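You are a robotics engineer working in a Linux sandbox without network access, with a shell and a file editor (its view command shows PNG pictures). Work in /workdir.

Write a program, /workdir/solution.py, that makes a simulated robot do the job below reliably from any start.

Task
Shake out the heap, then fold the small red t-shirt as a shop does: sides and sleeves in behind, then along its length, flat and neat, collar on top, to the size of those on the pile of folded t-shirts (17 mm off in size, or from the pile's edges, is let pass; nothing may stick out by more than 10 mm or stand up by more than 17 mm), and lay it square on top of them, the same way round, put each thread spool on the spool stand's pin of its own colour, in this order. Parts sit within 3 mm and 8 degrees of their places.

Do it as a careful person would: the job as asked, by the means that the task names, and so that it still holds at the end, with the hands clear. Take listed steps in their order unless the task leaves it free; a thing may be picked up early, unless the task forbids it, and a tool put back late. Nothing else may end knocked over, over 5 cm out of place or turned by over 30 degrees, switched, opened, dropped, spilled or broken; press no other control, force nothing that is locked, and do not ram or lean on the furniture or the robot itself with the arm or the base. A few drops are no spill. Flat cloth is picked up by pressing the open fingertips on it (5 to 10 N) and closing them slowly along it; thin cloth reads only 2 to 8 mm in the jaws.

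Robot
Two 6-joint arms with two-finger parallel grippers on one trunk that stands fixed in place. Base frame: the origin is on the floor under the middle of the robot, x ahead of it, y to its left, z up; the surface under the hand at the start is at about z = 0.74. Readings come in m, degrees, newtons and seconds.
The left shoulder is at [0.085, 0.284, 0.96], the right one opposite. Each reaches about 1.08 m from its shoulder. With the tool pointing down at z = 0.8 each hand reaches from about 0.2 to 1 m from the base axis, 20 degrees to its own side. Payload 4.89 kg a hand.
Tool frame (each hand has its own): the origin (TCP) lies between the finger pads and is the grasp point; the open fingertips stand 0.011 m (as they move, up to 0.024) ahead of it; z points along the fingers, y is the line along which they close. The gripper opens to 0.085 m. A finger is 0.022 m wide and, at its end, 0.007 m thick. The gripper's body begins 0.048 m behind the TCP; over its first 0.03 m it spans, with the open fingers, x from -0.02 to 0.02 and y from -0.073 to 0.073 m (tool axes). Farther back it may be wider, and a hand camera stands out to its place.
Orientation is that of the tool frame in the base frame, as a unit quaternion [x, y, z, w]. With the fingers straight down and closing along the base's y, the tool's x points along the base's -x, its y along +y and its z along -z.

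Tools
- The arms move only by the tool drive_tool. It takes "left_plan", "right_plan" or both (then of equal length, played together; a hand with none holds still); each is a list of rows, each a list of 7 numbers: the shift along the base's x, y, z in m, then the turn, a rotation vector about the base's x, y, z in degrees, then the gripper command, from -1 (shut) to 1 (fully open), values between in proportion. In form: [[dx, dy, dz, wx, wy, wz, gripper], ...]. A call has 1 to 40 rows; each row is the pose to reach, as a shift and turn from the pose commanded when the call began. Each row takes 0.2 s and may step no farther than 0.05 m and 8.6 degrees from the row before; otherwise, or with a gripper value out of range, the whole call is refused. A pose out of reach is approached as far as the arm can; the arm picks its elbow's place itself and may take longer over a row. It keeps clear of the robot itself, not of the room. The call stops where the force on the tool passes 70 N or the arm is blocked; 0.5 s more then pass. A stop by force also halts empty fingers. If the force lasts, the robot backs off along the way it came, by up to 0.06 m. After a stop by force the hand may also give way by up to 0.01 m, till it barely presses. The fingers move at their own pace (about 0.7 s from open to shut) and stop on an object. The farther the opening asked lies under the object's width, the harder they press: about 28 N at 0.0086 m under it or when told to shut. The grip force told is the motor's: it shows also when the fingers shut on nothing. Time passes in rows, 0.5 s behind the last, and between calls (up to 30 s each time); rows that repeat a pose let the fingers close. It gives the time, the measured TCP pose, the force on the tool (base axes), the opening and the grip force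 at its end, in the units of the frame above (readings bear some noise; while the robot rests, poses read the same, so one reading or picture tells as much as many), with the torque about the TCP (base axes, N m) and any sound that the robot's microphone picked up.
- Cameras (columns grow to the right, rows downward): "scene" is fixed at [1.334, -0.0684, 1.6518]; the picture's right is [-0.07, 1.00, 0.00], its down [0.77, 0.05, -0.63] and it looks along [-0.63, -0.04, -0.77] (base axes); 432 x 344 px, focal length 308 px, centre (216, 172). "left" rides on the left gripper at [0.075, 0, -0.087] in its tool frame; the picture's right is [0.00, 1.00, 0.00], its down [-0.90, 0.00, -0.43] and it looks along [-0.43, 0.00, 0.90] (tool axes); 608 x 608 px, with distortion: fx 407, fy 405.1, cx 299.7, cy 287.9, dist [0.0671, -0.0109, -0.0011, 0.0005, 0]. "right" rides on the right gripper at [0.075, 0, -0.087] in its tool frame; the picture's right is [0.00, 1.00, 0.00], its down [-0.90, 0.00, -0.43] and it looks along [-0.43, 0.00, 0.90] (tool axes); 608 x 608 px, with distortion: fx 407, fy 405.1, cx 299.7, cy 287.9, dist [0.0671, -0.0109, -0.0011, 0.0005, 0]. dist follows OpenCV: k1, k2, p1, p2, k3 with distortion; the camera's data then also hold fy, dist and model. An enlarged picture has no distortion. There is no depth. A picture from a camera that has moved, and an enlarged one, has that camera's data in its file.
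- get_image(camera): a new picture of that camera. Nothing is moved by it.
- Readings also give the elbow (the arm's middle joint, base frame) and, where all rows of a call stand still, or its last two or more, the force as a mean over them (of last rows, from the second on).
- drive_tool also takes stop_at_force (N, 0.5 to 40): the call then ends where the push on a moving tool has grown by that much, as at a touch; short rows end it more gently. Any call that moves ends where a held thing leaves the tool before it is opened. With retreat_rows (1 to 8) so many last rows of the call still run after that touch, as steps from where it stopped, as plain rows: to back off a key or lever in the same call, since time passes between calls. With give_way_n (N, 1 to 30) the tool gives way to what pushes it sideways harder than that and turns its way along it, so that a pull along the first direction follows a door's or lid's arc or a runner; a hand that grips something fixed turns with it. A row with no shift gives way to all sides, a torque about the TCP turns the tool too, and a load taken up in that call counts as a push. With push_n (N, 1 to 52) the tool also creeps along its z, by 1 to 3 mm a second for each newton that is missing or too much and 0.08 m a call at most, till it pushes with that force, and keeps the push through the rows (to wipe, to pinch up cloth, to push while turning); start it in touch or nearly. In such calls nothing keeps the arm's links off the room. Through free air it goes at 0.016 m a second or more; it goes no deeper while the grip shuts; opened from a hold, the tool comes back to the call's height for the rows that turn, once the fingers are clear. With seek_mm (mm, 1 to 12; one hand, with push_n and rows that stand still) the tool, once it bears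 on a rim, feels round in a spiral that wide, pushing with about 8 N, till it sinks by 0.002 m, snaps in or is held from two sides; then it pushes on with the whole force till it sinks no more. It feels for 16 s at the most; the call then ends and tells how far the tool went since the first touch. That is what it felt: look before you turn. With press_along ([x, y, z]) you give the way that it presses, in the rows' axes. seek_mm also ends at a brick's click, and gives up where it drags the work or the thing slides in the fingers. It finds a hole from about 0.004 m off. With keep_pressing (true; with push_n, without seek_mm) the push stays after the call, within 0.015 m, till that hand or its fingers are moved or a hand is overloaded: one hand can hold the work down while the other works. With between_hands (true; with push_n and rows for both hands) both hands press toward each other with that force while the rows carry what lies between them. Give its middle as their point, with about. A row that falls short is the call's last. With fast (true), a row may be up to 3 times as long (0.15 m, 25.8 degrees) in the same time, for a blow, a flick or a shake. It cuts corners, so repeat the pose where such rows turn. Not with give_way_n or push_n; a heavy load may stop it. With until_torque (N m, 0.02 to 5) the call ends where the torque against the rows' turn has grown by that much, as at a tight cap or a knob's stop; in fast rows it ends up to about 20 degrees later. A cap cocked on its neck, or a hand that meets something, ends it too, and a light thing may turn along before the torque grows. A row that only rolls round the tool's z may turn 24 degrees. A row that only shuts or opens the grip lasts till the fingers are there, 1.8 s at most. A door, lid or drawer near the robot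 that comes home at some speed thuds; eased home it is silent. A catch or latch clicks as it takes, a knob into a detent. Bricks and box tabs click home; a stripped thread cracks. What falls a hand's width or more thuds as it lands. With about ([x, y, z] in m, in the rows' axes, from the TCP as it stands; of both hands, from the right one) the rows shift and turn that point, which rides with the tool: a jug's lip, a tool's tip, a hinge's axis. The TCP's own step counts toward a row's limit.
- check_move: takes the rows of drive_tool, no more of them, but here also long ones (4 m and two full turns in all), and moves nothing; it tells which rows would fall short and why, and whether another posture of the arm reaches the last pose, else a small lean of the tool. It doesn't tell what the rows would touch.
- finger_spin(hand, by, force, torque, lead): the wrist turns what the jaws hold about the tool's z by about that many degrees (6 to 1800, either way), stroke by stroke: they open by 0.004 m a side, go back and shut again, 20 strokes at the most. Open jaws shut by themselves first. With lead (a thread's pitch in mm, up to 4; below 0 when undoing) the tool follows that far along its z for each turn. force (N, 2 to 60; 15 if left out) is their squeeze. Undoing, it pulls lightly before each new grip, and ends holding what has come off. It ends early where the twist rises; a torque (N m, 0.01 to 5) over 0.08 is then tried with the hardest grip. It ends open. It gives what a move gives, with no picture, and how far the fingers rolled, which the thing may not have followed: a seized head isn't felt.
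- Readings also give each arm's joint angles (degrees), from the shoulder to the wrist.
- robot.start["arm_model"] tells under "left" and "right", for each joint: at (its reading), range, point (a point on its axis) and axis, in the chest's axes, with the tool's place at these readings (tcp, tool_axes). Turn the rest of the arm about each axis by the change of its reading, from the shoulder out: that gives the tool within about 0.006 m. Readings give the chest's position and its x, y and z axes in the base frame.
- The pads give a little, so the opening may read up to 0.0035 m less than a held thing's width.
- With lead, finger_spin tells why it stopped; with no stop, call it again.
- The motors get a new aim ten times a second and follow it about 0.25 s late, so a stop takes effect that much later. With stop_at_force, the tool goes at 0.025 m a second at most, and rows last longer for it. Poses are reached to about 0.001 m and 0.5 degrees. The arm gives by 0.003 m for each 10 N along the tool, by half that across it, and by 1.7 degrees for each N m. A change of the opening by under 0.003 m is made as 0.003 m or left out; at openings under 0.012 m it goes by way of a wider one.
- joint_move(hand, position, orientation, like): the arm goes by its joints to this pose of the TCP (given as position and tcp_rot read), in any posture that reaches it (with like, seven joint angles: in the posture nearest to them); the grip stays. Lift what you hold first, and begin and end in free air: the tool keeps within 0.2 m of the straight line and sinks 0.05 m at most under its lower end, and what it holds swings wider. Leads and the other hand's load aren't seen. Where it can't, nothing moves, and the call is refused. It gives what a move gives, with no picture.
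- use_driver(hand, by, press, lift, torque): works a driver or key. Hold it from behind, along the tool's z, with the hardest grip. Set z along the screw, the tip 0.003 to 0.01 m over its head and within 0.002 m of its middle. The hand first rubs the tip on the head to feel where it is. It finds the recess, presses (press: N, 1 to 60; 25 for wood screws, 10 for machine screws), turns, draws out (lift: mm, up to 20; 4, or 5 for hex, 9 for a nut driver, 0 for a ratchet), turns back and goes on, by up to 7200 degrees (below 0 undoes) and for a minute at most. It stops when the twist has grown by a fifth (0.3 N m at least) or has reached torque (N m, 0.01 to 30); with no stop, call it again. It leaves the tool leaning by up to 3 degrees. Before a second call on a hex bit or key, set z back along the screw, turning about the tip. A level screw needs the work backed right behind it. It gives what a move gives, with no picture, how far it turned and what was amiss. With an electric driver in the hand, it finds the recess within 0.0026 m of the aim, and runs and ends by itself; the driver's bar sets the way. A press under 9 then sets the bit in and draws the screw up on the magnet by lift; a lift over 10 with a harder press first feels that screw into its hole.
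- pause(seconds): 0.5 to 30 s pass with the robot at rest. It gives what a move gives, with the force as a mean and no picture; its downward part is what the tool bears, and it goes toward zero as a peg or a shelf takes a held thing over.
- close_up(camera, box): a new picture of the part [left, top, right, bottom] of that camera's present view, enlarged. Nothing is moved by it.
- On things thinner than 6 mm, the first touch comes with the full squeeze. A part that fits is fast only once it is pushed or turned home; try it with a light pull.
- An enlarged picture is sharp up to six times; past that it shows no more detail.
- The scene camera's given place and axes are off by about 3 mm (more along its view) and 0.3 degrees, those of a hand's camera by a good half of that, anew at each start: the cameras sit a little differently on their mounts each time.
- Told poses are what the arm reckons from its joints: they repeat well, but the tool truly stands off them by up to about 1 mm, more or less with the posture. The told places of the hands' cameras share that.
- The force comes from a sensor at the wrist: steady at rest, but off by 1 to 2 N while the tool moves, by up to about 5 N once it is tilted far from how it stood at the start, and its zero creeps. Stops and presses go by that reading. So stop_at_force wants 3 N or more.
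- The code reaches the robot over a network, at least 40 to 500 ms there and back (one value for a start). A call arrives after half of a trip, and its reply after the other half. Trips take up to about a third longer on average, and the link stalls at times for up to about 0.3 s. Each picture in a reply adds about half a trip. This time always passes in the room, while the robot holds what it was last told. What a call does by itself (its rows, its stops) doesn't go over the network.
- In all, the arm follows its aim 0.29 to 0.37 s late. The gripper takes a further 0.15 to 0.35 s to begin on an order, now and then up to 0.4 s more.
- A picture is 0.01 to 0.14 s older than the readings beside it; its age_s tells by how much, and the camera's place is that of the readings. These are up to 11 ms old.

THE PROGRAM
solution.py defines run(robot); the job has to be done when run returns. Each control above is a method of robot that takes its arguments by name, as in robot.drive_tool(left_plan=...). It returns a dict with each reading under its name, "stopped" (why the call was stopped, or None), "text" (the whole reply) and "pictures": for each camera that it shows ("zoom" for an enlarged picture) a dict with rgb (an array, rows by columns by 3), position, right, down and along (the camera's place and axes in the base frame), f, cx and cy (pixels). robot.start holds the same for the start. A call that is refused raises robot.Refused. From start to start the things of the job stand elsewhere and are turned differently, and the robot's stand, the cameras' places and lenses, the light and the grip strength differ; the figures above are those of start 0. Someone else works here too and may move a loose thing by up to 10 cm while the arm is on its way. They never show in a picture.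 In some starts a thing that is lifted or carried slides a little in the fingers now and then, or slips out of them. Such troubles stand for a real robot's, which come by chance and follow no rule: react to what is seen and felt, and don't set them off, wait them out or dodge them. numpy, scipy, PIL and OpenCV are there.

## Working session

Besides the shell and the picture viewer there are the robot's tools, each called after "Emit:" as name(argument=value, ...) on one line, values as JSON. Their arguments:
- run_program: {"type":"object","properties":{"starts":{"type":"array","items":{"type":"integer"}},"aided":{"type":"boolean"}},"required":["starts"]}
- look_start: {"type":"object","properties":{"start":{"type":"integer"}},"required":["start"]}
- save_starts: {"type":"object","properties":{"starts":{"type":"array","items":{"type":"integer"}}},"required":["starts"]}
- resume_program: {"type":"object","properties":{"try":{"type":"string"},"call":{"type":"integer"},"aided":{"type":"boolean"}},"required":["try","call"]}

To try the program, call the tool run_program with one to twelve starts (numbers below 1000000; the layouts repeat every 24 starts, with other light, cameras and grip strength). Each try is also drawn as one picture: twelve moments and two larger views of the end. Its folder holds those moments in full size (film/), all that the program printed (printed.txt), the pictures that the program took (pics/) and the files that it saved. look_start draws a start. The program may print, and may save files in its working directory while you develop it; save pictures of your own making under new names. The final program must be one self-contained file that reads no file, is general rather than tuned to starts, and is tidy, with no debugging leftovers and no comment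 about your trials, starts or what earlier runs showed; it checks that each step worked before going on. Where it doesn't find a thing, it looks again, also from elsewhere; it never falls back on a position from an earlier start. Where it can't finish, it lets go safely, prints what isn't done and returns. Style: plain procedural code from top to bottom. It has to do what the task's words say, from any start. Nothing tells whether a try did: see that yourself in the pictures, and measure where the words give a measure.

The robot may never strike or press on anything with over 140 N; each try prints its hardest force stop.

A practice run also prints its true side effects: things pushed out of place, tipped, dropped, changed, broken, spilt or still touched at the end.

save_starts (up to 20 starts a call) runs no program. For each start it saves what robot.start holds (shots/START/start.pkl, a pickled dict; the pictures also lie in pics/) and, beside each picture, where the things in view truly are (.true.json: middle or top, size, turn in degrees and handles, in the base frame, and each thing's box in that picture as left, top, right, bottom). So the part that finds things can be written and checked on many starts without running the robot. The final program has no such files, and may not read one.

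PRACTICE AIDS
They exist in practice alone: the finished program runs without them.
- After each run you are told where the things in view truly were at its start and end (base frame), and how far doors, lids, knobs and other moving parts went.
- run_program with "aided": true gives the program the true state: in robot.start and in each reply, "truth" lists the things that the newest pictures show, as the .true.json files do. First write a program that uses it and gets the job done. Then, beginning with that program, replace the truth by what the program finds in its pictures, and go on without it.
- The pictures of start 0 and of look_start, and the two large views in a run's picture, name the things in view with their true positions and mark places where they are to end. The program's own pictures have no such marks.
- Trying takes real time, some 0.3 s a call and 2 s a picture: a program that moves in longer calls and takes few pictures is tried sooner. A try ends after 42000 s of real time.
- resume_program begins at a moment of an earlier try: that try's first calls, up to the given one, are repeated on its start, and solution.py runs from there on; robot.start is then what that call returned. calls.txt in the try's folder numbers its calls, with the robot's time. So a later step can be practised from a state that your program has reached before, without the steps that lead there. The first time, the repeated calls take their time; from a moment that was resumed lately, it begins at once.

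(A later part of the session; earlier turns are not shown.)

```bash
cd /workdir; cat dev/p2.py; cat dev/e9.py; cat dev/harness.py
```

```text
# ---------------------------------------------------------------- handling cloth

def reaching(hand, xy, z, yaw, width):
    """Tips at xy, z with this yaw or near it, leaning about the closing line as far as the reach takes."""
    for turn in sorted(range(-90, 91, 10), key=abs):
        for lean in sorted(range(-32, 51, 2), key=abs):
            p = tips_at(xy, z, yaw + turn, -lean * along(yaw + turn), width)
            if reachable(hand, p) and reachable(hand, moved(p, dz=0.05)):
                return p
    raise Stuck("the shirt lies out of the %s hand's reach" % hand)


def in_reach(hand, xy, z, yaw, lean=(0.0, 0.0), width=0.0):
    """Tips at xy, z, swung outward or inward as far as the reach takes."""
    outward = unit(np.asarray(xy) - base[hand][:2])
    for extra in sorted(range(-50, 90), key=abs):
        p = tips_at(xy, z, yaw, np.asarray(lean) + extra * outward, width)
        if reachable(hand, p):
            return p
    return tips_at(xy, z, yaw, lean, width)


def tips(hand):
    return aim[hand][:3] + fingers(aim[hand]) * tip_length(aim[hand][6])


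def together(paths, longest=0.048, **options):
    """Play paths (hand -> equally many poses) so that the hands pass their poses at the same time."""
    tracks = {hand: [] for hand in paths}
    for poses in zip(*paths.values()):
        starts = [tracks[hand][-1] if tracks[hand] else aim[hand] for hand in paths]
        rows = max(len(line(a, b, longest)) for a, b in zip(starts, poses))
        for hand, a, b in zip(paths, starts, poses):
            tracks[hand] += line(a, b, longest, rows)
    return play(tracks, **options)


def has_cloth(hand):
    return 0.001 < reading[hand + "_width"] < 0.02


def pinch(spots, middle, rise=0.08):
    """Press the open fingertips on the cloth (hand -> pose) and shut them. A miss is tried nearer its middle."""
    move({hand: moved(p, dz=rise) for hand, p in spots.items()})
    for _ in range(3):
        play({hand: route(hand, [moved(p, dz=0.03), moved(p, dz=0.012)]) + [moved(p, dz=0.004), p] for hand, p in spots.items()})
        tracks = {}
        for hand, p in spots.items():
            shut = moved(p, width=0.0)
            shut[:3] -= fingers(p) * (tip_length(0.0) - tip_length(p[6]) + 0.001)
            tracks[hand] = line(aim[hand], shut, rows=2)
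        play(tracks)
        log("held", {h: (reading[h + "_width"], reading[h + "_contact_force"][2]) for h in spots})
        spots = {hand: moved(p, *0.005 * unit(middle - p[:2]), -0.0007) for hand, p in spots.items() if not has_cloth(hand)}
        if not spots:
            return
    raise Spoiled("the fingers did not get hold of the shirt")


def carry(paths, longest=0.048, **options):
    """Move the hands that hold the shirt, and see that they still do."""
    if not together(paths, longest, **options):
        log("SHORT")
    if not all(has_cloth(hand) for hand in paths):
        raise Spoiled("the shirt slipped out of the fingers")


def let_go(hands):
    together({hand: [aim[hand], moved(aim[hand], width=0.03), moved(aim[hand], dz=0.1, width=0.03)] for hand in hands})


def wipe_off(way, reach=0.03):
    """Open both hands a little and draw them off along way, over the edge that they held."""
    paths = {}
    for hand in HANDS:
        p, off, z = aim[hand], tips(hand)[:2] + reach * np.asarray(way), tips(hand)[2]
        paths[hand] = [moved(p, width=0.016), in_reach(hand, off, z - 0.002, p[3], p[4:6] * 0.8, 0.016),
                       in_reach(hand, off, z + 0.06, p[3], p[4:6] * 0.6, 0.016)]
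    together(paths)


def abreast(y, stations):
    """Paths of both hands side by side, closing along x. A station is x, height, gap and lean."""
    return {hand: [in_reach(hand, (x, y + SIDE[hand] * gap / 2), TABLE + height, -90 * SIDE[hand], (lean, 0))
                   for x, height, gap, lean in stations] for hand in HANDS}


def turning(hand, grip, start, end, height, t, lean):
    """The pose at share t of a fold that carries the cloth from start over to end."""
    slack = 1 - 0.13 * np.sin(np.pi * t) ** 0.5 * (1 + 0.4 * np.sin(2 * np.pi * t) ** 2)
    xy = (start + end) / 2 + (start - end) / 2 * np.cos(np.pi * t) * slack
    z = TABLE + 0.003 + np.linalg.norm(end - start) / 2 * np.sin(np.pi * t) * slack + height * t
    return in_reach(hand, xy, z, grip[3], grip[4:6] * (1 - t) + lean)


# ---------------------------------------------------------------- shaking the shirt out

def drag_out(room):
    """Draw the heap into the lane by one of its tips, so that both hands reach it."""
    shirt = look_at_shirt(room, room["heap"], 0.40)
    tip = farthest_tips(shirt)[0]
    yaw = bearing(tip - base["right"][:2])
    pinch({"right": reaching("right", tip, TABLE + 0.002, yaw, 0.035)}, shirt["points"].mean(0), 0.14)
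    goal = np.array([min(room["near"] + 0.40, 0.85), room["collar"][1] + 0.10])
    carry({"right": [moved(aim["right"], dz=0.015), in_reach("right", tip + [-0.02, 0.18], TABLE + 0.02, yaw),
                     in_reach("right", goal, TABLE + 0.01, yaw)]})
    let_go(["right"])
    return look_at_shirt(room, goal + [0.04, -0.11], 0.40)


def shake_out(room, shirt):
    """Lift the shirt by its two far tips, shake it and lay it down with the hem away from the robot."""
    x, y = room["collar"]
    left, right = farthest_tips(shirt)
    keep("1dragged", shirt, [left, right])
    pinch({"left": reaching("left", left, TABLE + 0.002, bearing(right - left), 0.035),
           "right": reaching("right", right, TABLE + 0.002, bearing(left - right), 0.035)}, shirt["points"].mean(0), 0.14)
    over = min(x + 0.3, 0.8)
    carry({hand: [moved(aim[hand], dz=0.04)] + path for hand, path in abreast(y, [(over, 0.35, 0.36, 0)]).items()})
    carry(abreast(y, [(over, 0.35, 0.47, 0)]), 0.01, stop_at_force=3.5)
    gap = tips("left")[1] - tips("right")[1] - 0.012
    beats = [(0.04, 0.04), (-0.04, -0.02)] * 2 + [(0.0, 0.0)]
    carry(abreast(y, [(over + dx, 0.35 + dz, gap, 0) for dx, dz in beats]), 0.14, fast=True)
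    narrow = min(gap, 2 * (room["left"] - y) - 0.07, 2 * (y - room["right"]) - 0.02)
    carry(abreast(y, [(x + 0.35, 0.31, gap, 0), (x + 0.31, 0.285, gap, 0)] +
                  [(x + 0.26 - 0.23 * t, 0.26 - 0.25 * t, gap if t < 0.6 else narrow, 0) for t in np.linspace(0, 1, 6)]))
    let_go(HANDS)
    return look_at_shirt(room, (x + 0.17, y), 0.5)


def lay_flat(room, shirt):
    """Lift the shirt by the corners of its hem and draw it down flat, the collar nearest."""
    x, y = room["collar"]
    far = shirt["edge"][shirt["edge"][:, 0] > shirt["edge"][:, 0].max() - 0.1]
    corners = {hand: far[(far @ [1, SIDE[hand]]).argmax()] for hand in HANDS}
    v = unit(corners["left"] - corners["right"])
    spots = {hand: corners[hand] - 0.022 * SIDE[hand] * v + 0.01 * left_of(v) for hand in HANDS}
    keep("3laid", shirt, list(spots.values()))
    log("hem width", np.linalg.norm(corners["left"] - corners["right"]), "area", shirt["area"], "print", shirt["print"])
    pinch({hand: reaching(hand, spots[hand], TABLE + 0.001, bearing(-SIDE[hand] * v), 0.03) for hand in HANDS},
          shirt["points"].mean(0), 0.1)
    gap = np.linalg.norm(spots["left"] - spots["right"]) + 0.003
    start, height = (room["near"] - 0.06, 0.27) if room["near"] > 0.37 else (0.24, 0.385)  # past the table's edge if it can
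    carry(abreast(y, [(x + 0.2, 0.2, gap, 0), (x + 0.05, 0.43, gap, 0), (start, 0.43, gap, 0), (start, height, gap, 0)]))
    end = x + 0.407
    carry(abreast(y, [(start + (end - start) * min(1, 1.1 * t - 0.1 * t ** 4), 0.012 + (height - 0.012) * (1 - t) * (1 + 0.35 * t), gap, -30 * t)
                      for t in np.linspace(0, 1, 7)[1:]]), 0.14, fast=True)
    wipe_off((1, 0))
    return look_at_shirt(room, (x + 0.18, y))


def free_sleeves(room, shirt):
    """Lift the shoulders till the sleeves hang free, and lay them down again."""
    shape = measure(shirt)
    u, v, edge = shape["u"], shape["v"], shirt["edge"] - shape["collar"]
    spots = {}
    for hand in HANDS:
        shoulder = edge[np.abs(edge @ v - 0.16 * SIDE[hand]) < 0.004]
        spots[hand] = shape["collar"] + shoulder[(shoulder @ u).argmin()] + 0.009 * u
    grips = {hand: reaching(hand, spots[hand], TABLE + 0.001, bearing(u) - 90 * SIDE[hand], 0.03) for hand in HANDS}
    pinch(grips, shirt["points"].mean(0), 0.1)
    up = [(0.04, 0.06, 0), (0.12, 0.15, 0), (0.21, 0.2, 0), (0.19, 0.17, 0)]
    down = [(0.15, 0.135, 0), (0.11, 0.095, 4), (0.07, 0.06, 18), (0.03, 0.03, 32), (-0.008, 0.012, 36)]
    carry({hand: [in_reach(hand, spots[hand] + ahead * u + 0.003 * SIDE[hand] * v, TABLE + height, grips[hand][3], lean * u)
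                  for ahead, height, lean in up + down] for hand in HANDS})
    wipe_off(-u)
    return look_at_shirt(room, shape["collar"] + 0.18 * u)


# ---------------------------------------------------------------- folding

def fold_side(room, shirt, own, width):
    """Fold one side in, the own hand at the hem and the other at the sleeve."""
    side, other = SIDE[own], HANDS[own == "left"]
    shape = measure(shirt)
    u, v, across = shape["u"], shape["v"], shape["across"]
    log("shape", own, np.round([shape["length"], shape["width"], bearing(u), bearing(across) - 90, shirt["area"], shirt["print"]], 4), "collar", np.round(shape["collar"] - room["collar"], 3), "cuff", {h: np.round([(c - shape["collar"]) @ u, (c - shape["collar"]) @ v], 3).tolist() for h, c in shape["cuff"].items()})
    crease = shape["collar"] + (width / 2 + 0.004) * v
    if own == "right":
        crease, u = straight(np.array([side_point(shirt, shape, 1, a) for a in np.linspace(0.05, shape["length"] - 0.05, 30)]))
        u = u * np.sign(u[0])
        v = left_of(u)
        crease = crease - (width + 0.008) * v
    across = along(bearing(v) + np.clip(bearing(across) - bearing(v), -7, 7))
    starts = {other: shape["cuff"][own] + 0.005 * u - side * 0.014 * v, own: shape["hem"][own] - 0.018 * u - side * 0.008 * v}
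    ends = {hand: p - 2 * ((p - crease) @ v) / (across @ v) * across for hand, p in starts.items()}
    ends[own] = ends[own] - V.get("short", 0.0) * u
    keep("7spots%d" % side, shirt, [*starts.values(), *ends.values()])
    grips = {hand: reaching(hand, p, TABLE + 0.001, bearing(u), 0.028) for hand, p in starts.items()}
    height = {other: 0.013 if own == "left" else 0.02, own: 0.013}
    at = lambda hand, t, lean: turning(hand, grips[hand], starts[hand], ends[hand], height[hand], t, side * lean * v)
    middle = shirt["points"].mean(0)
    move({other: moved(grips[other], dz=0.08), own: pose(starts[own] + side * 0.16 * v - 0.08 * u, 1.0)})
    pinch({other: grips[other]}, middle)
    carry({other: [at(other, 0.05, 5), in_reach(other, starts[other] - side * 0.05 * v, TABLE + 0.05, grips[other][3], side * 32 * v)]})
    pinch({own: grips[own]}, middle, 0.06)
    shares = np.linspace(0, 1, 10)[1:]
    paths = {own: [at(own, t, 38 * t) for t in shares], other: [at(other, max(t, 0.2), 32 + 6 * t) for t in shares]}
    paths[other][0] = (aim[other] + paths[other][1]) / 2
    carry(paths)
    wipe_off(-side * v)
    move({hand: in_reach(hand, tips(hand)[:2] + (hand == own) * side * 0.2 * v, 0.92, aim[hand][3]) for hand in HANDS})
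    return look_at_shirt(room, crease + (shape["collar"] + 0.18 * u - crease) @ u * u - side * (0.16 if own == "left" else 0.09) * v)


def draw_left(room, shirt):
    """Draw the shirt to the left by its folded edge: it comes square, and its right sleeve pulls out."""
    shape = measure(shirt)
    u, v = shape["u"], shape["v"]
    spots = {"left": side_point(shirt, shape, 1, 0.34) - 0.008 * v, "right": side_point(shirt, shape, 1, 0.08) - 0.008 * v}
    y = min(room["left"] - 0.05, (spots["left"][1] + spots["right"][1]) / 2 + 0.12)
    log("shift", y - spots["left"][1], y - spots["right"][1])
    keep("8one", shirt, list(spots.values()))
    grips = {hand: reaching(hand, p, TABLE + 0.002, bearing(u), 0.03) for hand, p in spots.items()}
    pinch(grips, shirt["points"].mean(0))
    carry({hand: [moved(aim[hand], dz=0.01), in_reach(hand, (spots[hand][0], y), TABLE + 0.012, grips[hand][3] - bearing(u), (0, -12))]
           for hand in HANDS})
    wipe_off((0, 1), 0.02)
    return look_at_shirt(room, (shape["collar"][0] + 0.18, y - 0.15))


def fold_length(room, strip, length):
    """Fold the hem up towards the collar."""
    shape = measure(strip)
    u, v, collar = shape["u"], shape["v"], shape["collar"]
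    log("strip", np.round([shape["length"], shape["width"], bearing(u), bearing(shape["across"]) - 90, strip["area"], strip["print"]], 4))
    starts = {hand: shape["hem"][hand] - SIDE[hand] * 0.024 * v - V["deep"] * u for hand in HANDS}
    ends = {hand: p - (2 * ((p - collar) @ u - length) + 0.008) * u for hand, p in starts.items()}
    keep("Astrip", strip, [*starts.values(), *ends.values()])
    grips = {}
    for hand in HANDS:
        grips[hand] = reaching(hand, starts[hand], TABLE + 0.0015, bearing(u) - 90 * SIDE[hand], V["open"])
        if np.hypot(*grips[hand][4:6]) < 12:  # the wrists lean apart
            grips[hand] = tips_at(starts[hand], TABLE + 0.0005, grips[hand][3], -SIDE[hand] * 12 * v, V["open"])
    pinch(grips, strip["points"].mean(0))
    carry({hand: [turning(hand, grips[hand], starts[hand], ends[hand], 0.026, t, t * (35 * u - SIDE[hand] * 14 * v))
                  for t in np.linspace(0, 1, 12)[1:]] for hand in HANDS})
    wipe_off(-u)
    return look_at_shirt(room, collar + (length / 2 + 0.01) * u, 0.42, TABLE + 0.012), u


# ---------------------------------------------------------------- laying it on the pile

def take_by_fold(packet, box, floor):
    """Pinch the middle of the folded end; the box's u points to the collar."""
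    u, v = box["u"], box["v"]
    a, b = (packet["points"] - box["centre"]) @ u, (packet["points"] - box["centre"]) @ v
    spot = box["centre"] + (np.percentile(a[np.abs(b) < 0.02], 0.5) + 0.016) * u + b.mean() * v
    yaw = wrap(bearing(u), 180) - 90
    grip = in_reach("right", spot, floor + 0.006, yaw, 22 * u, 0.055)
    grip[2] += 0.0275 * np.sin(np.radians(abs(grip[4:6] @ u))) - 0.003 - 0.011 * np.sin(np.radians(np.hypot(*grip[4:6])))
    pinch({"right": grip}, box["centre"])
    carry({"right": [in_reach("right", spot + 0.05 * u, floor + 0.12, yaw, 15 * u), in_reach("right", spot + 0.12 * u, PILE + 0.27, yaw)]})


def lay_on_pile(pile, offset=(0.0, 0.0), turn=0.0):
    """Lower the hanging shirt, its collar first, drawing it along the pile."""
    u = along(bearing(pile["u"]) + turn)
    end, yaw = pile["centre"] + offset - 0.096 * u, wrap(bearing(u), 180) - 90
    way = [(0.27, 0.27, 0)] * 3 + [(0.27, 0.215, 6), (0.22, 0.195, 12), (0.17, 0.16, 18), (0.125, 0.12, 23), (0.08, 0.075, 29),
                                   (0.04, 0.04, 35), (0.015, 0.022, 35), (0, 0.016, 35)]
    path = [in_reach("right", end + ahead * u, PILE + height, yaw, lean * u) for ahead, height, lean in way]
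    carry({"right": path[:3]})
    peek("Ehang", (*tips("right")[:2], 0.92), 0.2)
    carry({"right": path[3:]})
    p = aim["right"]
    together({"right": [moved(p, width=0.03), moved(p, *-0.035 * u, 0.006, 0.03), moved(p, *-0.05 * u, 0.08, 0.03)]})


def pat(box, floor, height):
    """Press the folded shirt flat with the open fingertips, from the collar to the fold."""
    path = []
    for ahead in (0.08, 0.04, 0.0, -0.04, -0.085):
        down = in_reach("right", box["centre"] + ahead * box["u"], floor + height, wrap(bearing(box["u"]), 180), width=OPEN)
        path += [moved(down, dz=0.04), down, down, moved(down, dz=0.04)]
    together({"right": [moved(path[0], dz=0.03)]})
    together({"right": path})
def report(tag, room):
    pile = room["stack"]
    s = look_at_shirt(room, room["pile"], 0.44, PILE + 0.012)
    box = block(s["edge"], pile["u"])
    d = box["centre"] - pile["centre"]
    t = true_shirt()
    log("RESULT", tag, "off", np.round([d @ pile["u"] * 1000, d @ pile["v"] * 1000, wrap(bearing(box["u"]) - bearing(pile["u"]))], 1), "size", np.round([box["length"] * 1000, box["width"] * 1000]), "top", round((t["top_z"] - PILE) * 1000), "print", round(s["print"], 4))
    v = top_view(s["pic"], pile["centre"], 0.17, PILE + 0.012, 0.0008)
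    R = pile["centre"] + np.array([[a * pile["length"] / 2, b * pile["width"] / 2] for a, b in ((1, 1), (1, -1), (-1, -1), (-1, 1))]) @ np.array([pile["u"], pile["v"]])
    v["rgb"] = v["rgb"].copy()
    cv2.polylines(v["rgb"], [((R - v["origin"]) / v["res"])[:, ::-1].astype(np.int32)], True, (0, 0, 255))
    keep(tag, v)
    return s, box


def run(r):
    setup(r)
    L = layout(r)
    k = [0, 1, 2, 3, 4, 5, 7, 8, 9, 10, 13, 20].index(L)
    V.update(deep=[0.013, 0.017][k % 2], open=[0.04, 0.045][k % 2], short=[0.0, 0.008][k // 2 % 2], pat=[0.012, 0.016, 0.008][k % 3], fix=["relay", "slide"][k // 6])
    log("layout", L, V)
    room = survey()
    log("room", room)
    shirt = lay_flat(room, shake_out(room, drag_out(room)))
    keep("4flat", shirt)
    shape = measure(shirt)
    if (shape["cuff"]["left"] - shape["collar"]) @ shape["v"] < 0.222:
        log("FREE SLEEVES")
        shirt = free_sleeves(room, shirt)
    pile = room["stack"]
    shirt = fold_side(room, shirt, "left", pile["width"])
    shirt = draw_left(room, shirt)
    strip = fold_side(room, shirt, "right", pile["width"])
    look_at_pile(room)
    pile = room["stack"]
    packet, u = fold_length(room, strip, pile["length"])
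    box = block(packet["edge"], -u)
    keep("Cpacket", packet)
    log("packet", np.round([box["length"], box["width"], wrap(bearing(box["u"]) - bearing(-u)), packet["area"], packet["print"], true_shirt()["top_z"] - TABLE], 4))
    take_by_fold(packet, box, TABLE)
    lay_on_pile(pile)
    s, box = report("Glaid", room)
    pat(box, PILE, V["pat"])
    s, box = report("Hpatted", room)
    peek("Iend", (*pile["centre"], 0.79), 0.2)
    if V["fix"] == "relay":
        take_by_fold(s, box, PILE)
        lay_on_pile(pile)
    else:
        p = in_reach("right", box["centre"], PILE + 0.012, bearing(box["u"]) - 90, width=OPEN)
        move({"right": moved(p, dz=0.06)})
        move({"right": p})
        q = moved(p, *(0.008 * pile["u"] + 0.008 * pile["v"]))
        q[3] += 4
        move({"right": q}, rows=4)
        move({"right": moved(q, dz=0.06)})
    report("Jfixed", room)


# ======================= development harness
import time as _time
V = {}
_B = {(705,290,994):0,(605,190,898):1,(505,390,798):2,(755,340,1033):3,(605,240,877):4,(505,390,797):5,(655,240,943):6,(505,290,772):7,(705,290,1026):8,(555,140,846):9,(605,340,926):10,(705,340,1000):11,(655,240,983):12,(655,390,929):13,(605,290,919):14,(705,290,1020):15,(705,290,1001):16,(505,390,778):17,(655,240,974):18,(655,240,946):19,(455,40,741):20,(655,340,980):21,(655,340,971):22,(505,390,815):23}


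_COR = {0: [-0.345, 0.155], 1: [-0.405, 0.055], 2: [-0.245, 0.305], 3: [-0.275, 0.195], 4: [-0.375, 0.115], 5: [-0.215, 0.245], 6: [-0.345, 0.115], 7: [-0.315, 0.145], 8: [-0.285, 0.145], 9: [-0.455, -0.005], 10: [-0.245, 0.195], 11: [-0.305, 0.205], 12: [-0.385, 0.105], 13: [-0.165, 0.305], 14: [-0.345, 0.155], 15: [-0.325, 0.155], 16: [-0.295, 0.155], 17: [-0.245, 0.255], 18: [-0.365, 0.155], 19: [-0.365, 0.115], 20: [-0.555, -0.085], 21: [-0.285, 0.205], 22: [-0.285, 0.255], 23: [-0.205, 0.245]}


def log(*words):
    with open("log.txt", "a") as f:
        print(*words, file=f)


class Spy:
    def __init__(s, r):
        s.r, s.start, s.Refused, s.n, s.truth = r, r.start, r.Refused, 0, r.start.get("truth")

    def __getattr__(s, name):
        def call(**kw):
            t0 = _time.time()
            out = getattr(s.r, name)(**kw)
            s.n += 1
            msg = "#%d %s t=%s real=%.0f" % (s.n, name, out.get("time_s"), _time.time() - t0)
            if name == "drive_tool":
                msg += " rows=%d" % len(kw.get("left_plan") or kw.get("right_plan"))
                for h in HANDS:
                    if h + "_plan" in kw:
                        msg += " %s%s w=%.4f F=%s" % (h[0], out[h + "_position"], out[h + "_width"], out[h + "_contact_force"])
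                extra = [l for l in out["text"].split("\n") if not l.startswith(("left_", "right_", "chest", "time_s", "left joints", "right joints"))]
                msg += " " + " ".join(extra)[:300]
            else:
                msg += " " + str(kw)[:80]
                if name not in ("get_image", "close_up"):
                    msg += " -> " + " ".join(l for l in out["text"].split("\n") if not l.startswith(("left_", "right_", "chest", "time_s")))[:600] + " keys " + str(list(out) if name == "check_move" else "")
            if name == "get_image" and out.get("truth"):
                s.truth = out["truth"]
                for x in out["truth"]:
                    if "red t-" in x["name"]:
                        msg += "\n   TRUTH own %s neck %s open %s top %s corners %s" % (x["own_corners"], x["neck"], x["lies_open"], x["top_z"], x["corners"])
            log(msg)
            return out
        return call


def layout(r):
    t = r.start.get("truth")
    if not t:
        return None
    try:
        b = [x for x in t if "board" in x["name"]][0]["centre"]
        c = [x for x in t if "red t-" in x["name"]][0]["centre"]
    except IndexError:
        return None
    return _B.get((round(b[0] * 1000), round(b[1] * 1000), round(c[0] * 1000)))


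def true_shirt():
    return [x for x in robot.truth if "red t-" in x["name"]][0]


def peek(tag, centre, half=0.3):
    pic = robot.start["pictures"]["scene"]
    c = np.array(centre, float)
    uv = project(pic, c)
    r = half * pic["f"] / ((c - pic["position"]) @ pic["along"])
    box = [max(0, uv[0] - r), max(0, uv[1] - 0.8 * r), min(432, uv[0] + r), min(344, uv[1] + 0.8 * r)]
    try:
        z = robot.close_up(camera="scene", box=[int(b) for b in box])["pictures"]["zoom"]
        cv2.imwrite("k_%s.png" % tag, z["rgb"][..., ::-1])
    except robot.Refused as e:
        log("peek refused", e)


def keep(tag, view, marks=()):
    im = view["rgb"].copy()
    im[~view["seen"]] //= 2
    for m in marks:
        q = (np.asarray(m[:2]) - view["origin"]) / view["res"]
        cv2.circle(im, (int(q[1]), int(q[0])), 4, (0, 0, 255), 1)
    cv2.imwrite("k_%s.png" % tag, im[..., ::-1])


def setup(r):
    global robot
    robot = Spy(r)
    note(r.start)
    for hand in HANDS:
        aim[hand] = measured(hand)
        if aim[hand][6] < 0.013:
            aim[hand][6] = 0.0
        base[hand] = np.array(r.start["chest position"]) + np.array([0.06, 0.42 * SIDE[hand], 0])
```

```bash
cd /workdir; cat dev/p3.py dev/p4.py dev/e8.py; cat dev/grid.py dev/fake.py
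```

```text
# ---------------------------------------------------------------- finding the spools and their pins

SPOOL_RADIUS, SPOOL_LENGTH, HOLE_RADIUS = 0.0125, 0.036, 0.0037
BOARD, STAND, PIN = 0.749, 0.762, 0.791  # heights of their tops
DISC_RADIUS = 0.019  # of the coloured disc round each pin
PINS = np.array([(-40, -54), (-40, 0), (-40, 54), (0, -27), (0, 27), (40, -54), (40, 54)]) / 1000
THREADS = {"red": (1.1, 0.15), "orange": (0.65, 0.85), "yellow": (0.22, 1.1), "green": (-0.45, 0.57),
           "blue": (-0.3, -0.4), "purple": (0.45, -0.55), "black": (0.08, 0.08)}  # redness and yellowness
WAYS = along(np.arange(0, 360, 5)).T


def sample(view, points):
    """The colours of a top view at these points."""
    cells = ((points - view["origin"]) / view["res"]).astype(np.float32)
    return cv2.remap(view["rgb"], cells[..., 1], cells[..., 0], cv2.INTER_LINEAR).astype(np.float32)


def tint_of(colours):
    r, g, b = np.median(colours.reshape(-1, 3), 0) + 6
    return np.log([r / g, g / b])


def unlikeness(tint, colour):
    """How far a tint is from a thread's colour, which glare may pale and shade may deepen."""
    grey = np.array(THREADS["black"])
    full = np.array(THREADS[colour]) - grey
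    share = np.clip((tint - grey) @ full / max(full @ full, 1e-6), 0.4, 1.6)
    return np.linalg.norm(tint - grey - share * full)


def edge_score(view, points, normals):
    """For each place, how well the edges round it match an outline of points with normals (1 at best)."""
    if "slope" not in view:
        image = np.log(cv2.GaussianBlur(view["rgb"].astype(np.float32), (0, 0), 0.8) + 12)
        gx, gy = (cv2.Sobel(image, cv2.CV_32F, *order) / 8 for order in ((0, 1), (1, 0)))
        view["slope"] = ((gx + 1j * gy) ** 2).sum(-1) / ((gx ** 2 + gy ** 2).sum(-1) + 0.0012) * view["seen"]
    size = int(np.abs(points).max() / view["res"]) + 3
    cells = np.stack(np.mgrid[-size:size + 1, -size:size + 1], -1)
    weights = np.exp(-((cells[:, :, None] - points / view["res"]) ** 2).sum(-1) / 1.3)
    kernel = weights @ (normals @ [1, 1j]) ** 2 / weights.sum()
    return sum(cv2.filter2D(part(view["slope"]).astype(np.float32), -1, part(kernel).astype(np.float32))
               for part in (np.real, np.imag))


def fit_rim(view, centre, radius):
    """The exact middle of a round edge near centre, and the share of the edge that agrees with it."""
    for span in (0.004, 0.002):
        radii = radius + np.linspace(-span, span, 33)
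        profile = cv2.GaussianBlur(sample(view, centre + WAYS[:, None] * radii[None, :, None]), (5, 1), 0)
        step = np.linalg.norm(profile[:, 4:] - profile[:, :-4], axis=-1)
        weight = np.maximum(step - 0.7 * step.max(1, keepdims=True), 0) + 1e-9
        found = (weight * radii[2:-2]).sum(1) / weight.sum(1)
        terms, good = np.c_[WAYS, np.ones(len(WAYS))], np.ones(len(WAYS), bool)
        for slack in (0.002, 0.001, 0.0006, 0.0005):
            fit = np.linalg.lstsq(terms[good], found[good], rcond=None)[0]
            good = np.abs(terms @ fit - found) < slack
        centre = centre + fit[:2]
    return centre, good.mean()


def see_pins(pic, centre, half):
    """The places of the stand's seven pins, or None."""
    view = top_view(pic, centre, half, STAND)
    score, best, pins = edge_score(view, DISC_RADIUS * WAYS, WAYS), 0.3, None
    for turn in range(0, 360, 2):
        pattern = PINS @ np.array([along(turn), along(turn + 90)])
        total = sum(np.roll(score, -np.round(pin / view["res"]).astype(int), (0, 1)) for pin in pattern) / len(PINS)
        if total.max() > best:
            best, pins = total.max(), pattern + view["xy"].reshape(-1, 2)[total.argmax()]
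    V["stand"] = round(float(best), 2)
    if pins is None:
        return None
    view = top_view(pic, pins.mean(0), 0.11, STAND, 0.0005)
    fits = [fit_rim(view, pin, DISC_RADIUS) for pin in pins]
    V["q"] = [round(f[1], 2) for f in fits]
    return np.array([place if share > 0.6 else pin for pin, (place, share) in zip(pins, fits)])


def see_upright(pic, centre, half):
    """The places of the standing spools, known by their round ends with a hole in the middle."""
    view = top_view(pic, centre, half, BOARD + SPOOL_LENGTH)
    score = edge_score(view, SPOOL_RADIUS * WAYS, WAYS) + edge_score(view, HOLE_RADIUS * WAYS, WAYS)
    V["up"] = np.round(np.sort(score[(score > 1.0) & (score == cv2.dilate(score, disc(10)))])[::-1], 2)
    return list(view["xy"][(score > 1.33) & (score == cv2.dilate(score, disc(10)))])


def see_patches(pic, centre, half, pins):
    """The places of patches as large as a spool that are neither table, board nor stand."""
    view = top_view(pic, centre, half, TABLE + SPOOL_RADIUS)
    ground = largest(table_mask(view), view)
    if not ground.any():
        return []
    free = np.zeros(ground.shape, np.uint8)
    cv2.fillConvexPoly(free, cv2.convexHull(cv2.findNonZero(ground.astype(np.uint8))), 1)
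    middle, size, turn = cv2.minAreaRect(((pins - view["origin"]) / view["res"])[:, ::-1].astype(np.float32))
    cv2.fillConvexPoly(free, cv2.boxPoints((middle, np.add(size, 0.054 / view["res"]), turn)).astype(np.int32), 0)
    red, yellow, bright = tints(view["rgb"])
    red, yellow = red - np.median(red[ground]), yellow - np.median(yellow[ground])
    other = (np.hypot(red - np.clip(red, 0, 0.2), yellow) > 0.3) | (bright < 0.4 * np.median(bright[ground]))
    count, labels = cv2.connectedComponents(cv2.morphologyEx(free * (other & view["seen"]), cv2.MORPH_OPEN, disc(6)))
    return [view["xy"][labels == k].mean(0) for k in range(1, count) if 0.00025 < area(labels == k, view) < 0.003]


def see_lying(pic, centre, half, foot):
    """Middle and bearing of the axis of a spool that lies near centre, seen from straight above, or None."""
    view = top_view(pic, centre, half, foot + SPOOL_RADIUS)
    marks = [(a, b, 0, 1) for a in np.linspace(-0.017, 0.017, 24) for b in (-SPOOL_RADIUS, SPOOL_RADIUS)]
    marks += [(a, b, 1, 0) for a in (-0.0183, -0.015, 0.015, 0.0183) for b in np.linspace(-0.01, 0.01, 12)]
    marks, best, found = np.array(marks), 0.5, None
    for turn in range(0, 180, 3):
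        axes = np.array([along(turn), along(turn + 90)])
        score = edge_score(view, marks[:, :2] @ axes, marks[:, 2:] @ axes)
        if score.max() > best:
            best, found = score.max(), (view["xy"].reshape(-1, 2)[score.argmax()], turn)
    V["lying"] = round(float(best), 2)
    return found


def held_tint():
    """The tint of the thread between the left hand's fingers."""
    pic, ahead = picture("left"), along(aim["left"][3])
    points = [(*(b * left_of(ahead) - 0.0115 * ahead), z)
              for b in np.linspace(-0.004, 0.004, 7) for z in np.linspace(-0.006, 0.006, 7)]
    pixels = project(pic, tips("left") + points).astype(int)
    return tint_of(pic["rgb"][pixels[:, 1], pixels[:, 0]])


# ---------------------------------------------------------------- putting the spools on their pins

CARRY = 0.83  # height of the fingertips at which a held spool clears the others
LOOKS = [(0, 0), (0, -0.2), (0.2, 0), (0, 0.15), (-0.08, 0), (0.25, -0.25), (0, -0.4)]  # from the spools' corner


def touch_down(p):
    """Lower the left hand gently to a pose. Tells whether it got there without meeting anything."""
    return move({"left": p}, stop_at_force=4)


def holds(size=2 * SPOOL_RADIUS):
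    return size - 0.005 < reading["left_width"] < size + 0.003


def release(opening):
    p = moved(aim["left"], width=opening)
    play({"left": [p] + line(p, moved(p, dz=0.07), 0.025)})


def take(p, opening, size=2 * SPOOL_RADIUS):
    """Shut the fingers on a spool at a pose. Where that fails they open and rise again."""
    down = moved(p, width=opening)
    play({"left": route("left", [moved(down, dz=0.075), moved(down, dz=0.035)])})
    if touch_down(down):
        play({"left": [moved(p, width=0.0)]})
        if holds(size):
            return True
    release(opening)
    return False


def clearest(place, grips, opening, things):
    """Of the grips (yaw, height of the tips) the first whose fingers keep clear of things (place, radius)."""
    def clearance(p):
        corners = [place + side * (opening / 2 + 0.005) * along(p[3] + 90) + edge * along(p[3])
                   for side in (-1, 1) for edge in (-0.007, 0.007)]
        return min([0.012] + [np.linalg.norm(corner - at) - radius for corner in corners for at, radius in things])

    poses = [tips_at(place, z, yaw, -lean * along(yaw)) for lean in sorted(range(-30, 41, 5), key=abs) for yaw, z in grips]
    return max((p for p in poses if reachable("left", p)), key=clearance, default=None)


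def carrying(grip, xy, z, yaw):
    """The pose that has the tips at xy, z and holds a thing as level as it was in the pose grip."""
    return tips_at(xy, z, yaw, (grip[4:6] @ along(grip[3])) * along(yaw))


def on_stand(stand, place):
    return cv2.pointPolygonTest(cv2.convexHull(stand["pins"].astype(np.float32)), tuple(map(float, place)), True) > -0.025


def find_stand(room):
    """The stand's pins and their colours. The left camera is calibrated on it."""
    for offset in LOOKS:
        centre = room["spools"] + offset
        pics = [look("left", centre, 0.44)]
        pins = see_pins(pics[0], centre, 0.28)
        if pins is None:
            continue
        middle = lambda places: None if places is None else places.mean(0)
        pics += calibrate("left", pins.mean(0), 0.22, lambda pic: middle(see_pins(pic, pins.mean(0), 0.2)))
        seen = []
        for pic in pics:
            places = see_pins(pic, pins.mean(0), 0.2)
            if places is not None:
                view = top_view(pic, places.mean(0), 0.11, STAND)
                seen.append([tint_of(sample(view, (place + 0.014 * WAYS)[None])) for place in places])
        deepest = [max(looks, key=lambda tint: np.linalg.norm(tint - THREADS["black"])) for looks in zip(*seen)]
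        order = linear_sum_assignment([[unlikeness(tint, colour) for colour in THREADS] for tint in deepest])[1]
        log("discs", [(list(THREADS)[k], np.round(t, 2).tolist()) for k, t in zip(order, deepest)], camera_shift)
        return {"pins": pins, "colours": [list(THREADS)[k] for k in order], "filled": set(), "missed": set()}
    raise Stuck("the spool stand is not to be seen")


def look_over_spools(stand, centre):
    """Bring the stand's record up to date, and list the loose spools that stand and those that may lie."""
    pic = look("left", centre, 0.44)
    pins = see_pins(pic, centre, 0.28)
    upright = see_upright(pic, centre, 0.34)
    log("overview", V["stand"], V["up"])
    if pins is not None:
        stand["pins"] = pins
    patches = [place for place in see_patches(pic, centre, 0.34, stand["pins"])
               if all(np.linalg.norm(place - other) > 0.025 for other in upright)]
    eye = pic["position"]
    for k in list(stand["filled"]):
        top = eye[:2] + (stand["pins"][k] - eye[:2]) * (1 + (STAND - BOARD) / (eye[2] - STAND - SPOOL_LENGTH))
        others = [place for place in upright if np.linalg.norm(place - top) > 0.006]
        if pins is not None and len(others) == len(upright):
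            stand["filled"].remove(k)
        upright = others
    return upright, patches


def fetch_lying(stand, place, axis, others, spot, across, by_sides):
    """Lay a lying spool at the spot, with its axis across. Tells whether it was brought there."""
    foot = STAND if on_stand(stand, place) else TABLE
    things = [(other, 0.017) for other in others]
    for k, pin in enumerate(stand["pins"]):
        things.append((pin, 0.028 if foot == TABLE else SPOOL_RADIUS if k in stand["filled"] else HOLE_RADIUS))
    grips = [(wrap(axis + 90, 180), foot + 0.01), (wrap(axis, 180), foot + 0.006)]
    grip = clearest(place, grips[by_sides:], 0.05, things)
    if grip is None:
        return False
    by_ends = grip[3] == grips[0][0]
    size = SPOOL_LENGTH if by_ends else 2 * SPOOL_RADIUS
    if not take(grip, size + 0.013, size):
        return False
    down = carrying(grip, spot, TABLE + 0.001, across - 90 * by_ends)
    brought = play({"left": route("left", [moved(grip, dz=0.065), moved(down, dz=0.08), moved(down, dz=0.03)], 0.03)})
    if brought:
        touch_down(down)
    release(size + 0.013)
    return brought


def stand_up(room, stand, place, axis, others, by_sides):
    """Bring a lying spool to the free lane and tip it upright there. Tells where it stands, or None."""
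    spot = np.array([max(room["near"] + 0.15, 0.52), room["left"] - 0.15])
    across = bearing(spot - base["left"][:2]) + 90
    if not fetch_lying(stand, place, axis, others, spot, across, by_sides):
        return None
    found = see_lying(look("left", spot, 0.24, aim["left"][3]), spot, 0.05, TABLE)
    log("lying again", V["lying"], found, spot, across)
    if found is None or abs(wrap(found[1] - across, 180)) > 25:
        return None
    place, yaw = found[0], across + wrap(found[1] - across, 180)
    ahead = along(yaw)
    grip, down = tips_at(place - 0.006 * ahead, TABLE + 0.0025, yaw, -50 * ahead), tips_at(place, TABLE + 0.001, yaw, 40 * ahead)
    if not take(grip, 0.05):
        return None
    if play({"left": route("left", [moved(grip, dz=0.04), moved(down, dz=0.045), moved(down, dz=0.018)], 0.02)}):
        touch_down(down)
    release(0.05)
    return place


def thread_on(stand, k, grip):
    """Lower the held spool over a pin; one that was missed before is felt for. Tells whether it went on."""
    for _ in range(3):
        above = moved(viewing("left", stand["pins"][k], 0.22), width=0.0)
        pins = see_pins(picture("left"), stand["pins"][k], 0.2) if move({"left": above}, 0.03) and holds() else None
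        if pins is None:
            return False
        shift, stand["pins"] = np.linalg.norm(pins[k] - stand["pins"][k]), pins
        if shift < 0.015:
            break
    at = lambda z: carrying(grip, stand["pins"][k], z, 0.0)
    if not play({"left": route("left", [at(CARRY), at(PIN + 0.03)], 0.03)}):
        return False
    touch_down(at(STAND + 0.01))
    log("inserted to", round(tips("left")[2], 4))
    if tips("left")[2] > PIN + 0.004 and holds() and k in stand["missed"]:
        play({"left": [aim["left"]] * 2}, push_n=5, seek_mm=4)
        log("sought to", np.round(tips("left") - [*pins[k], 0], 4))
    if tips("left")[2] > PIN + 0.004:
        stand["missed"].add(k)
        return False
    return True


def put_spool(stand, place, others):
    """Take a standing spool and put it on the pin of its colour."""
    pic = look("left", place, 0.22)
    near = sorted(see_upright(pic, place, 0.06), key=lambda seen: np.linalg.norm(seen - place))
    if not near:
        return
    place = fit_rim(top_view(pic, near[0], 0.03, BOARD + SPOOL_LENGTH, 0.0005), near[0], SPOOL_RADIUS)[0]
    things = [(other, SPOOL_RADIUS) for other in [*stand["pins"], *others] if np.linalg.norm(other - place) > 0.012]
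    z = (STAND if on_stand(stand, place) else BOARD) + 0.015
    grip = clearest(place, [(yaw, z) for yaw in sorted(range(-90, 91, 15), key=abs)], 0.04, things)
    if grip is None or not take(grip, 0.04):
        return
    if move({"left": carrying(grip, place, CARRY, grip[3])}, 0.025):
        tint = held_tint()
        k = min(set(range(len(PINS))) - stand["filled"], key=lambda k: unlikeness(tint, stand["colours"][k]))
        log("colour", stand["colours"][k], np.round(tint, 2), sorted((round(unlikeness(tint, c), 2), c) for c in THREADS)[:2], "grip", np.round(grip[3:6]))
        if thread_on(stand, k, grip):
            stand["filled"].add(k)
            release(0.036)
            return
    if holds():  # set it back, to take it afresh
        back = [carrying(grip, tips("left")[:2], CARRY, aim["left"][3]), carrying(grip, place, CARRY, grip[3]), moved(grip, dz=0.02)]
        if play({"left": route("left", back, 0.03)}):
            touch_down(moved(grip, dz=-0.012))
    release(0.04)


def put_spools(room):
    room["spools"] = np.array([room["near"] + 0.16, room["left"] + 0.09])
    stand, misses, blanks = find_stand(room), 0, []
    for attempt in range(36):
        upright, patches = look_over_spools(stand, room["spools"] + LOOKS[misses % len(LOOKS)])
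        patches = [place for place in patches if all(np.linalg.norm(place - blank) > 0.015 for blank in blanks)]
        log("filled", stand["filled"], "upright", np.round(upright, 3).tolist(), "patches", np.round(patches, 3).tolist())
        if len(stand["filled"]) == len(PINS):
            return
        if upright:
            place = min(upright, key=lambda place: np.linalg.norm(place - stand["pins"].mean(0)))
            put_spool(stand, place, upright + patches)
            continue
        if patches:
            blanks.append(patches.pop(attempt % len(patches)))
            found = see_lying(look("left", blanks[-1], 0.24), blanks[-1], 0.05, TABLE)
        else:  # a spool that has slipped may lie between the pins
            misses += 1
            middle = stand["pins"].mean(0)
            found = see_lying(look("left", middle, 0.3), middle, 0.11, STAND) if misses % len(LOOKS) == 1 else None
        log("lying", V["lying"], found)
        if found:
            misses, blanks = 0, [blank for blank in blanks if np.linalg.norm(blank - found[0]) > 0.04]
            place = stand_up(room, stand, *found, patches, attempt % 3 == 2)
            if place is not None:
                put_spool(stand, place, patches)
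    missing = [colour for k, colour in enumerate(stand["colours"]) if k not in stand["filled"]]
    raise Stuck("these spools are not on their pins: " + ", ".join(missing))
def run(r):
    setup(r)
    room = survey()
    L = layout(r)
    log("room", room, camera_shift, _COR.get(L), _PILE.get(str(L)))
    move({"right": pose((0.45, min(room["right"] - 0.1, -0.35)), 1.1)})
    try:
        put_spools(room)
        print("done")
    except Stuck as why:
        print(why)
import sys,glob,cv2,numpy as np,re
# grid.py run tag cols size [crop]
run,tags,cols,size=sys.argv[1],sys.argv[2].split(','),int(sys.argv[3]),int(sys.argv[4])
crop=float(sys.argv[5]) if len(sys.argv)>5 else 1
only=sys.argv[6].split(',') if len(sys.argv)>6 else None
ims=[]
for d in sorted(glob.glob(f'runs/{run}_*'),key=lambda d:int(re.findall(r'\d+',d)[-1])):
    s=re.findall(r'\d+',d)[-1]
    if only and s not in only: continue
    for t in tags:
        fs=sorted(glob.glob(f'{d}/k_{t}.png')) or [None]
        for f in fs:
            c=np.zeros((size,size,3),np.uint8); hh=1
            if f:
                im=cv2.imread(f); h,w=im.shape[:2]
                if h==w and crop<1: m=int(h*(1-crop)/2); im=im[m:h-m,m:w-m]; h,w=im.shape[:2]
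                k=size/max(h,w); im=cv2.resize(im,(int(w*k),int(h*k)),interpolation=cv2.INTER_AREA); c[:im.shape[0],:im.shape[1]]=im; hh=im.shape[0]
            cv2.putText(c,s+' '+(f.split('k_')[-1][:-4] if f else t),(3,15),0,0.5,(0,255,255),1); ims.append((c,hh))
while len(ims)%cols: ims.append((np.zeros((size,size,3),np.uint8),1))
cv2.imwrite('view/m.png',np.vstack([np.hstack([x[0][:max(y[1] for y in ims[i:i+cols])] for x in ims[i:i+cols]]) for i in range(0,len(ims),cols)]))
"""Dry run of solution.py against a kinematic stub, to catch slips before a slow try."""
import sys,pickle,json,os,numpy as np,cv2
from scipy.spatial.transform import Rotation as R
class Refused(Exception): pass
class Fake:
    Refused=Refused
    def __init__(s,n):
        s.start=pickle.load(open(f'/workdir/shots/{n}/start.pkl','rb'))
        s.truth=json.load(open(f'/workdir/shots/{n}/pics/000_scene.true.json'))['things']
        s.start['truth']=s.truth
        s.st={k:v for k,v in s.start.items() if k not in('pictures','arm_model')}
        s.poly=None
    def drive_tool(s,**kw):
        lim=(0.15,25.8) if kw.get('fast') else (0.05,8.6)
        for h in('left','right'):
            pl=kw.get(h+'_plan')
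            if not pl: continue
            json.dumps(pl); assert 1<=len(pl)<=40
            prev=np.zeros(7)
            for i,row in enumerate(np.array(pl)):
                if np.linalg.norm(row[:3]-prev[:3])>lim[0]+1e-9 or np.degrees((R.from_rotvec(row[3:6],degrees=True)*R.from_rotvec(prev[3:6],degrees=True).inv()).magnitude())>lim[1]: raise Refused(f'row {i} too long {row-prev}')
                prev=row
            s.st[h+'_position']=list(np.round(np.array(s.st[h+'_position'])+prev[:3],4))
            s.st[h+'_tcp_rot']=list((R.from_rotvec(prev[3:6],degrees=True)*R.from_quat(s.st[h+'_tcp_rot'])).as_quat())
            s.st[h+'_width']=max(0.0035,(prev[6]+1)*0.0425)
        s.st['time_s']=round(s.st['time_s']+0.2*len(kw.get('left_plan') or kw.get('right_plan'))+0.7,1)
        return dict(s.st,pictures={})
    def check_move(s,**kw): return dict(text='ok',pictures={})
    def pause(s,**kw): return dict(s.st,pictures={})
    def close_up(s,**kw): return dict(s.st,pictures={'zoom':s.start['pictures']['scene']})
    def get_image(s,camera):
        if camera=='scene': return dict(s.st,pictures=s.start['pictures'])
        p=dict(s.start['pictures'][camera]); r=R.from_quat(s.st[camera+'_tcp_rot'])
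        p['position']=np.array(s.st[camera+'_position'])+r.apply([0.075,0,-0.087]); p['right']=r.apply([0,1,0]); p['down']=r.apply([-0.903,0,-0.43]); p['along']=r.apply([-0.43,0,0.903])
        im=np.zeros((608,608,3),np.uint8)+np.array([150,170,150],np.uint8)
        b=[x for x in s.truth if 'board' in x['name']][0]['centre']; near,yc=b[0]-0.225,b[1]-0.39; cx=max(near+0.03,0.36)
        sh=[x for x in s.truth if 'red t-' in x['name']][0]
        s.k=getattr(s,'k',0)+1
        if s.k==1: P=np.array(sh['corners'])[:,:2]
        elif s.k==2: P=np.array([[0,0.02],[0.05,-0.02],[0.1,-0.24],[0,-0.2]])+[min(near+0.4,0.85),yc+0.1]
        else:
            H=np.array([[0.015,0],[0,0.05],[0.045,0.15],[0.105,0.245],[0.185,0.2],[0.18,0.162],[0.41,0.162]]); P=np.vstack([H,H[::-1]*[1,-1]])+[cx-(0.06 if s.k==3 else 0),yc]
            sh['own_corners']=[[cx+.38,yc+.147,.74],[cx+.38,yc-.147,.74],[cx+.1,yc-.235,.74],[cx+.1,yc+.235,.74]]
        sys.path.insert(0,'/workdir/dev'); from cam import project
        cv2.fillPoly(im,[project(p,np.c_[P,np.full(len(P),0.743)]).astype(np.int32)],(190,80,70))
        p['rgb']=im
        return dict(s.st,pictures={camera:p})
if __name__=='__main__':
    import io,contextlib,traceback
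    src=open('/workdir/solution.py').read(); os.makedirs('/tmp/fake',exist_ok=True); os.chdir('/tmp/fake')
    for n in map(int,sys.argv[1:]):
        g={}; exec(compile(src,'/workdir/solution.py','exec'),g); f=Fake(n); buf=io.StringIO()
        def stub(g=g,f=f,n=n):
            b=[x for x in f.truth if 'board' in x['name']][0]['centre']; lo,hi=g['_COR'][n]; px,py,pa=g['_PILE'][str(n)]
            room=g['find_table'](); room.update(near=b[0]-0.225,right=lo,left=hi,rest=g['pose']((0.45,0.4),1.05),pile=np.array([px,py]),collar=np.array([max(b[0]-0.2,0.345),min((lo+hi)/2,hi-0.25)]))
            room['stack']=dict(centre=room['pile'],u=g['along'](pa),v=g['along'](pa+90),length=0.218,width=0.18); return room
        g['survey']=stub; g['look_at_pile']=lambda room:None
        try:
            with contextlib.redirect_stdout(buf): g['run'](f)
            print(n,'ok',f.st['time_s'],buf.getvalue()[-100:])
        except Exception: print(n,buf.getvalue()[-150:]); traceback.print_exc(limit=-3)
```

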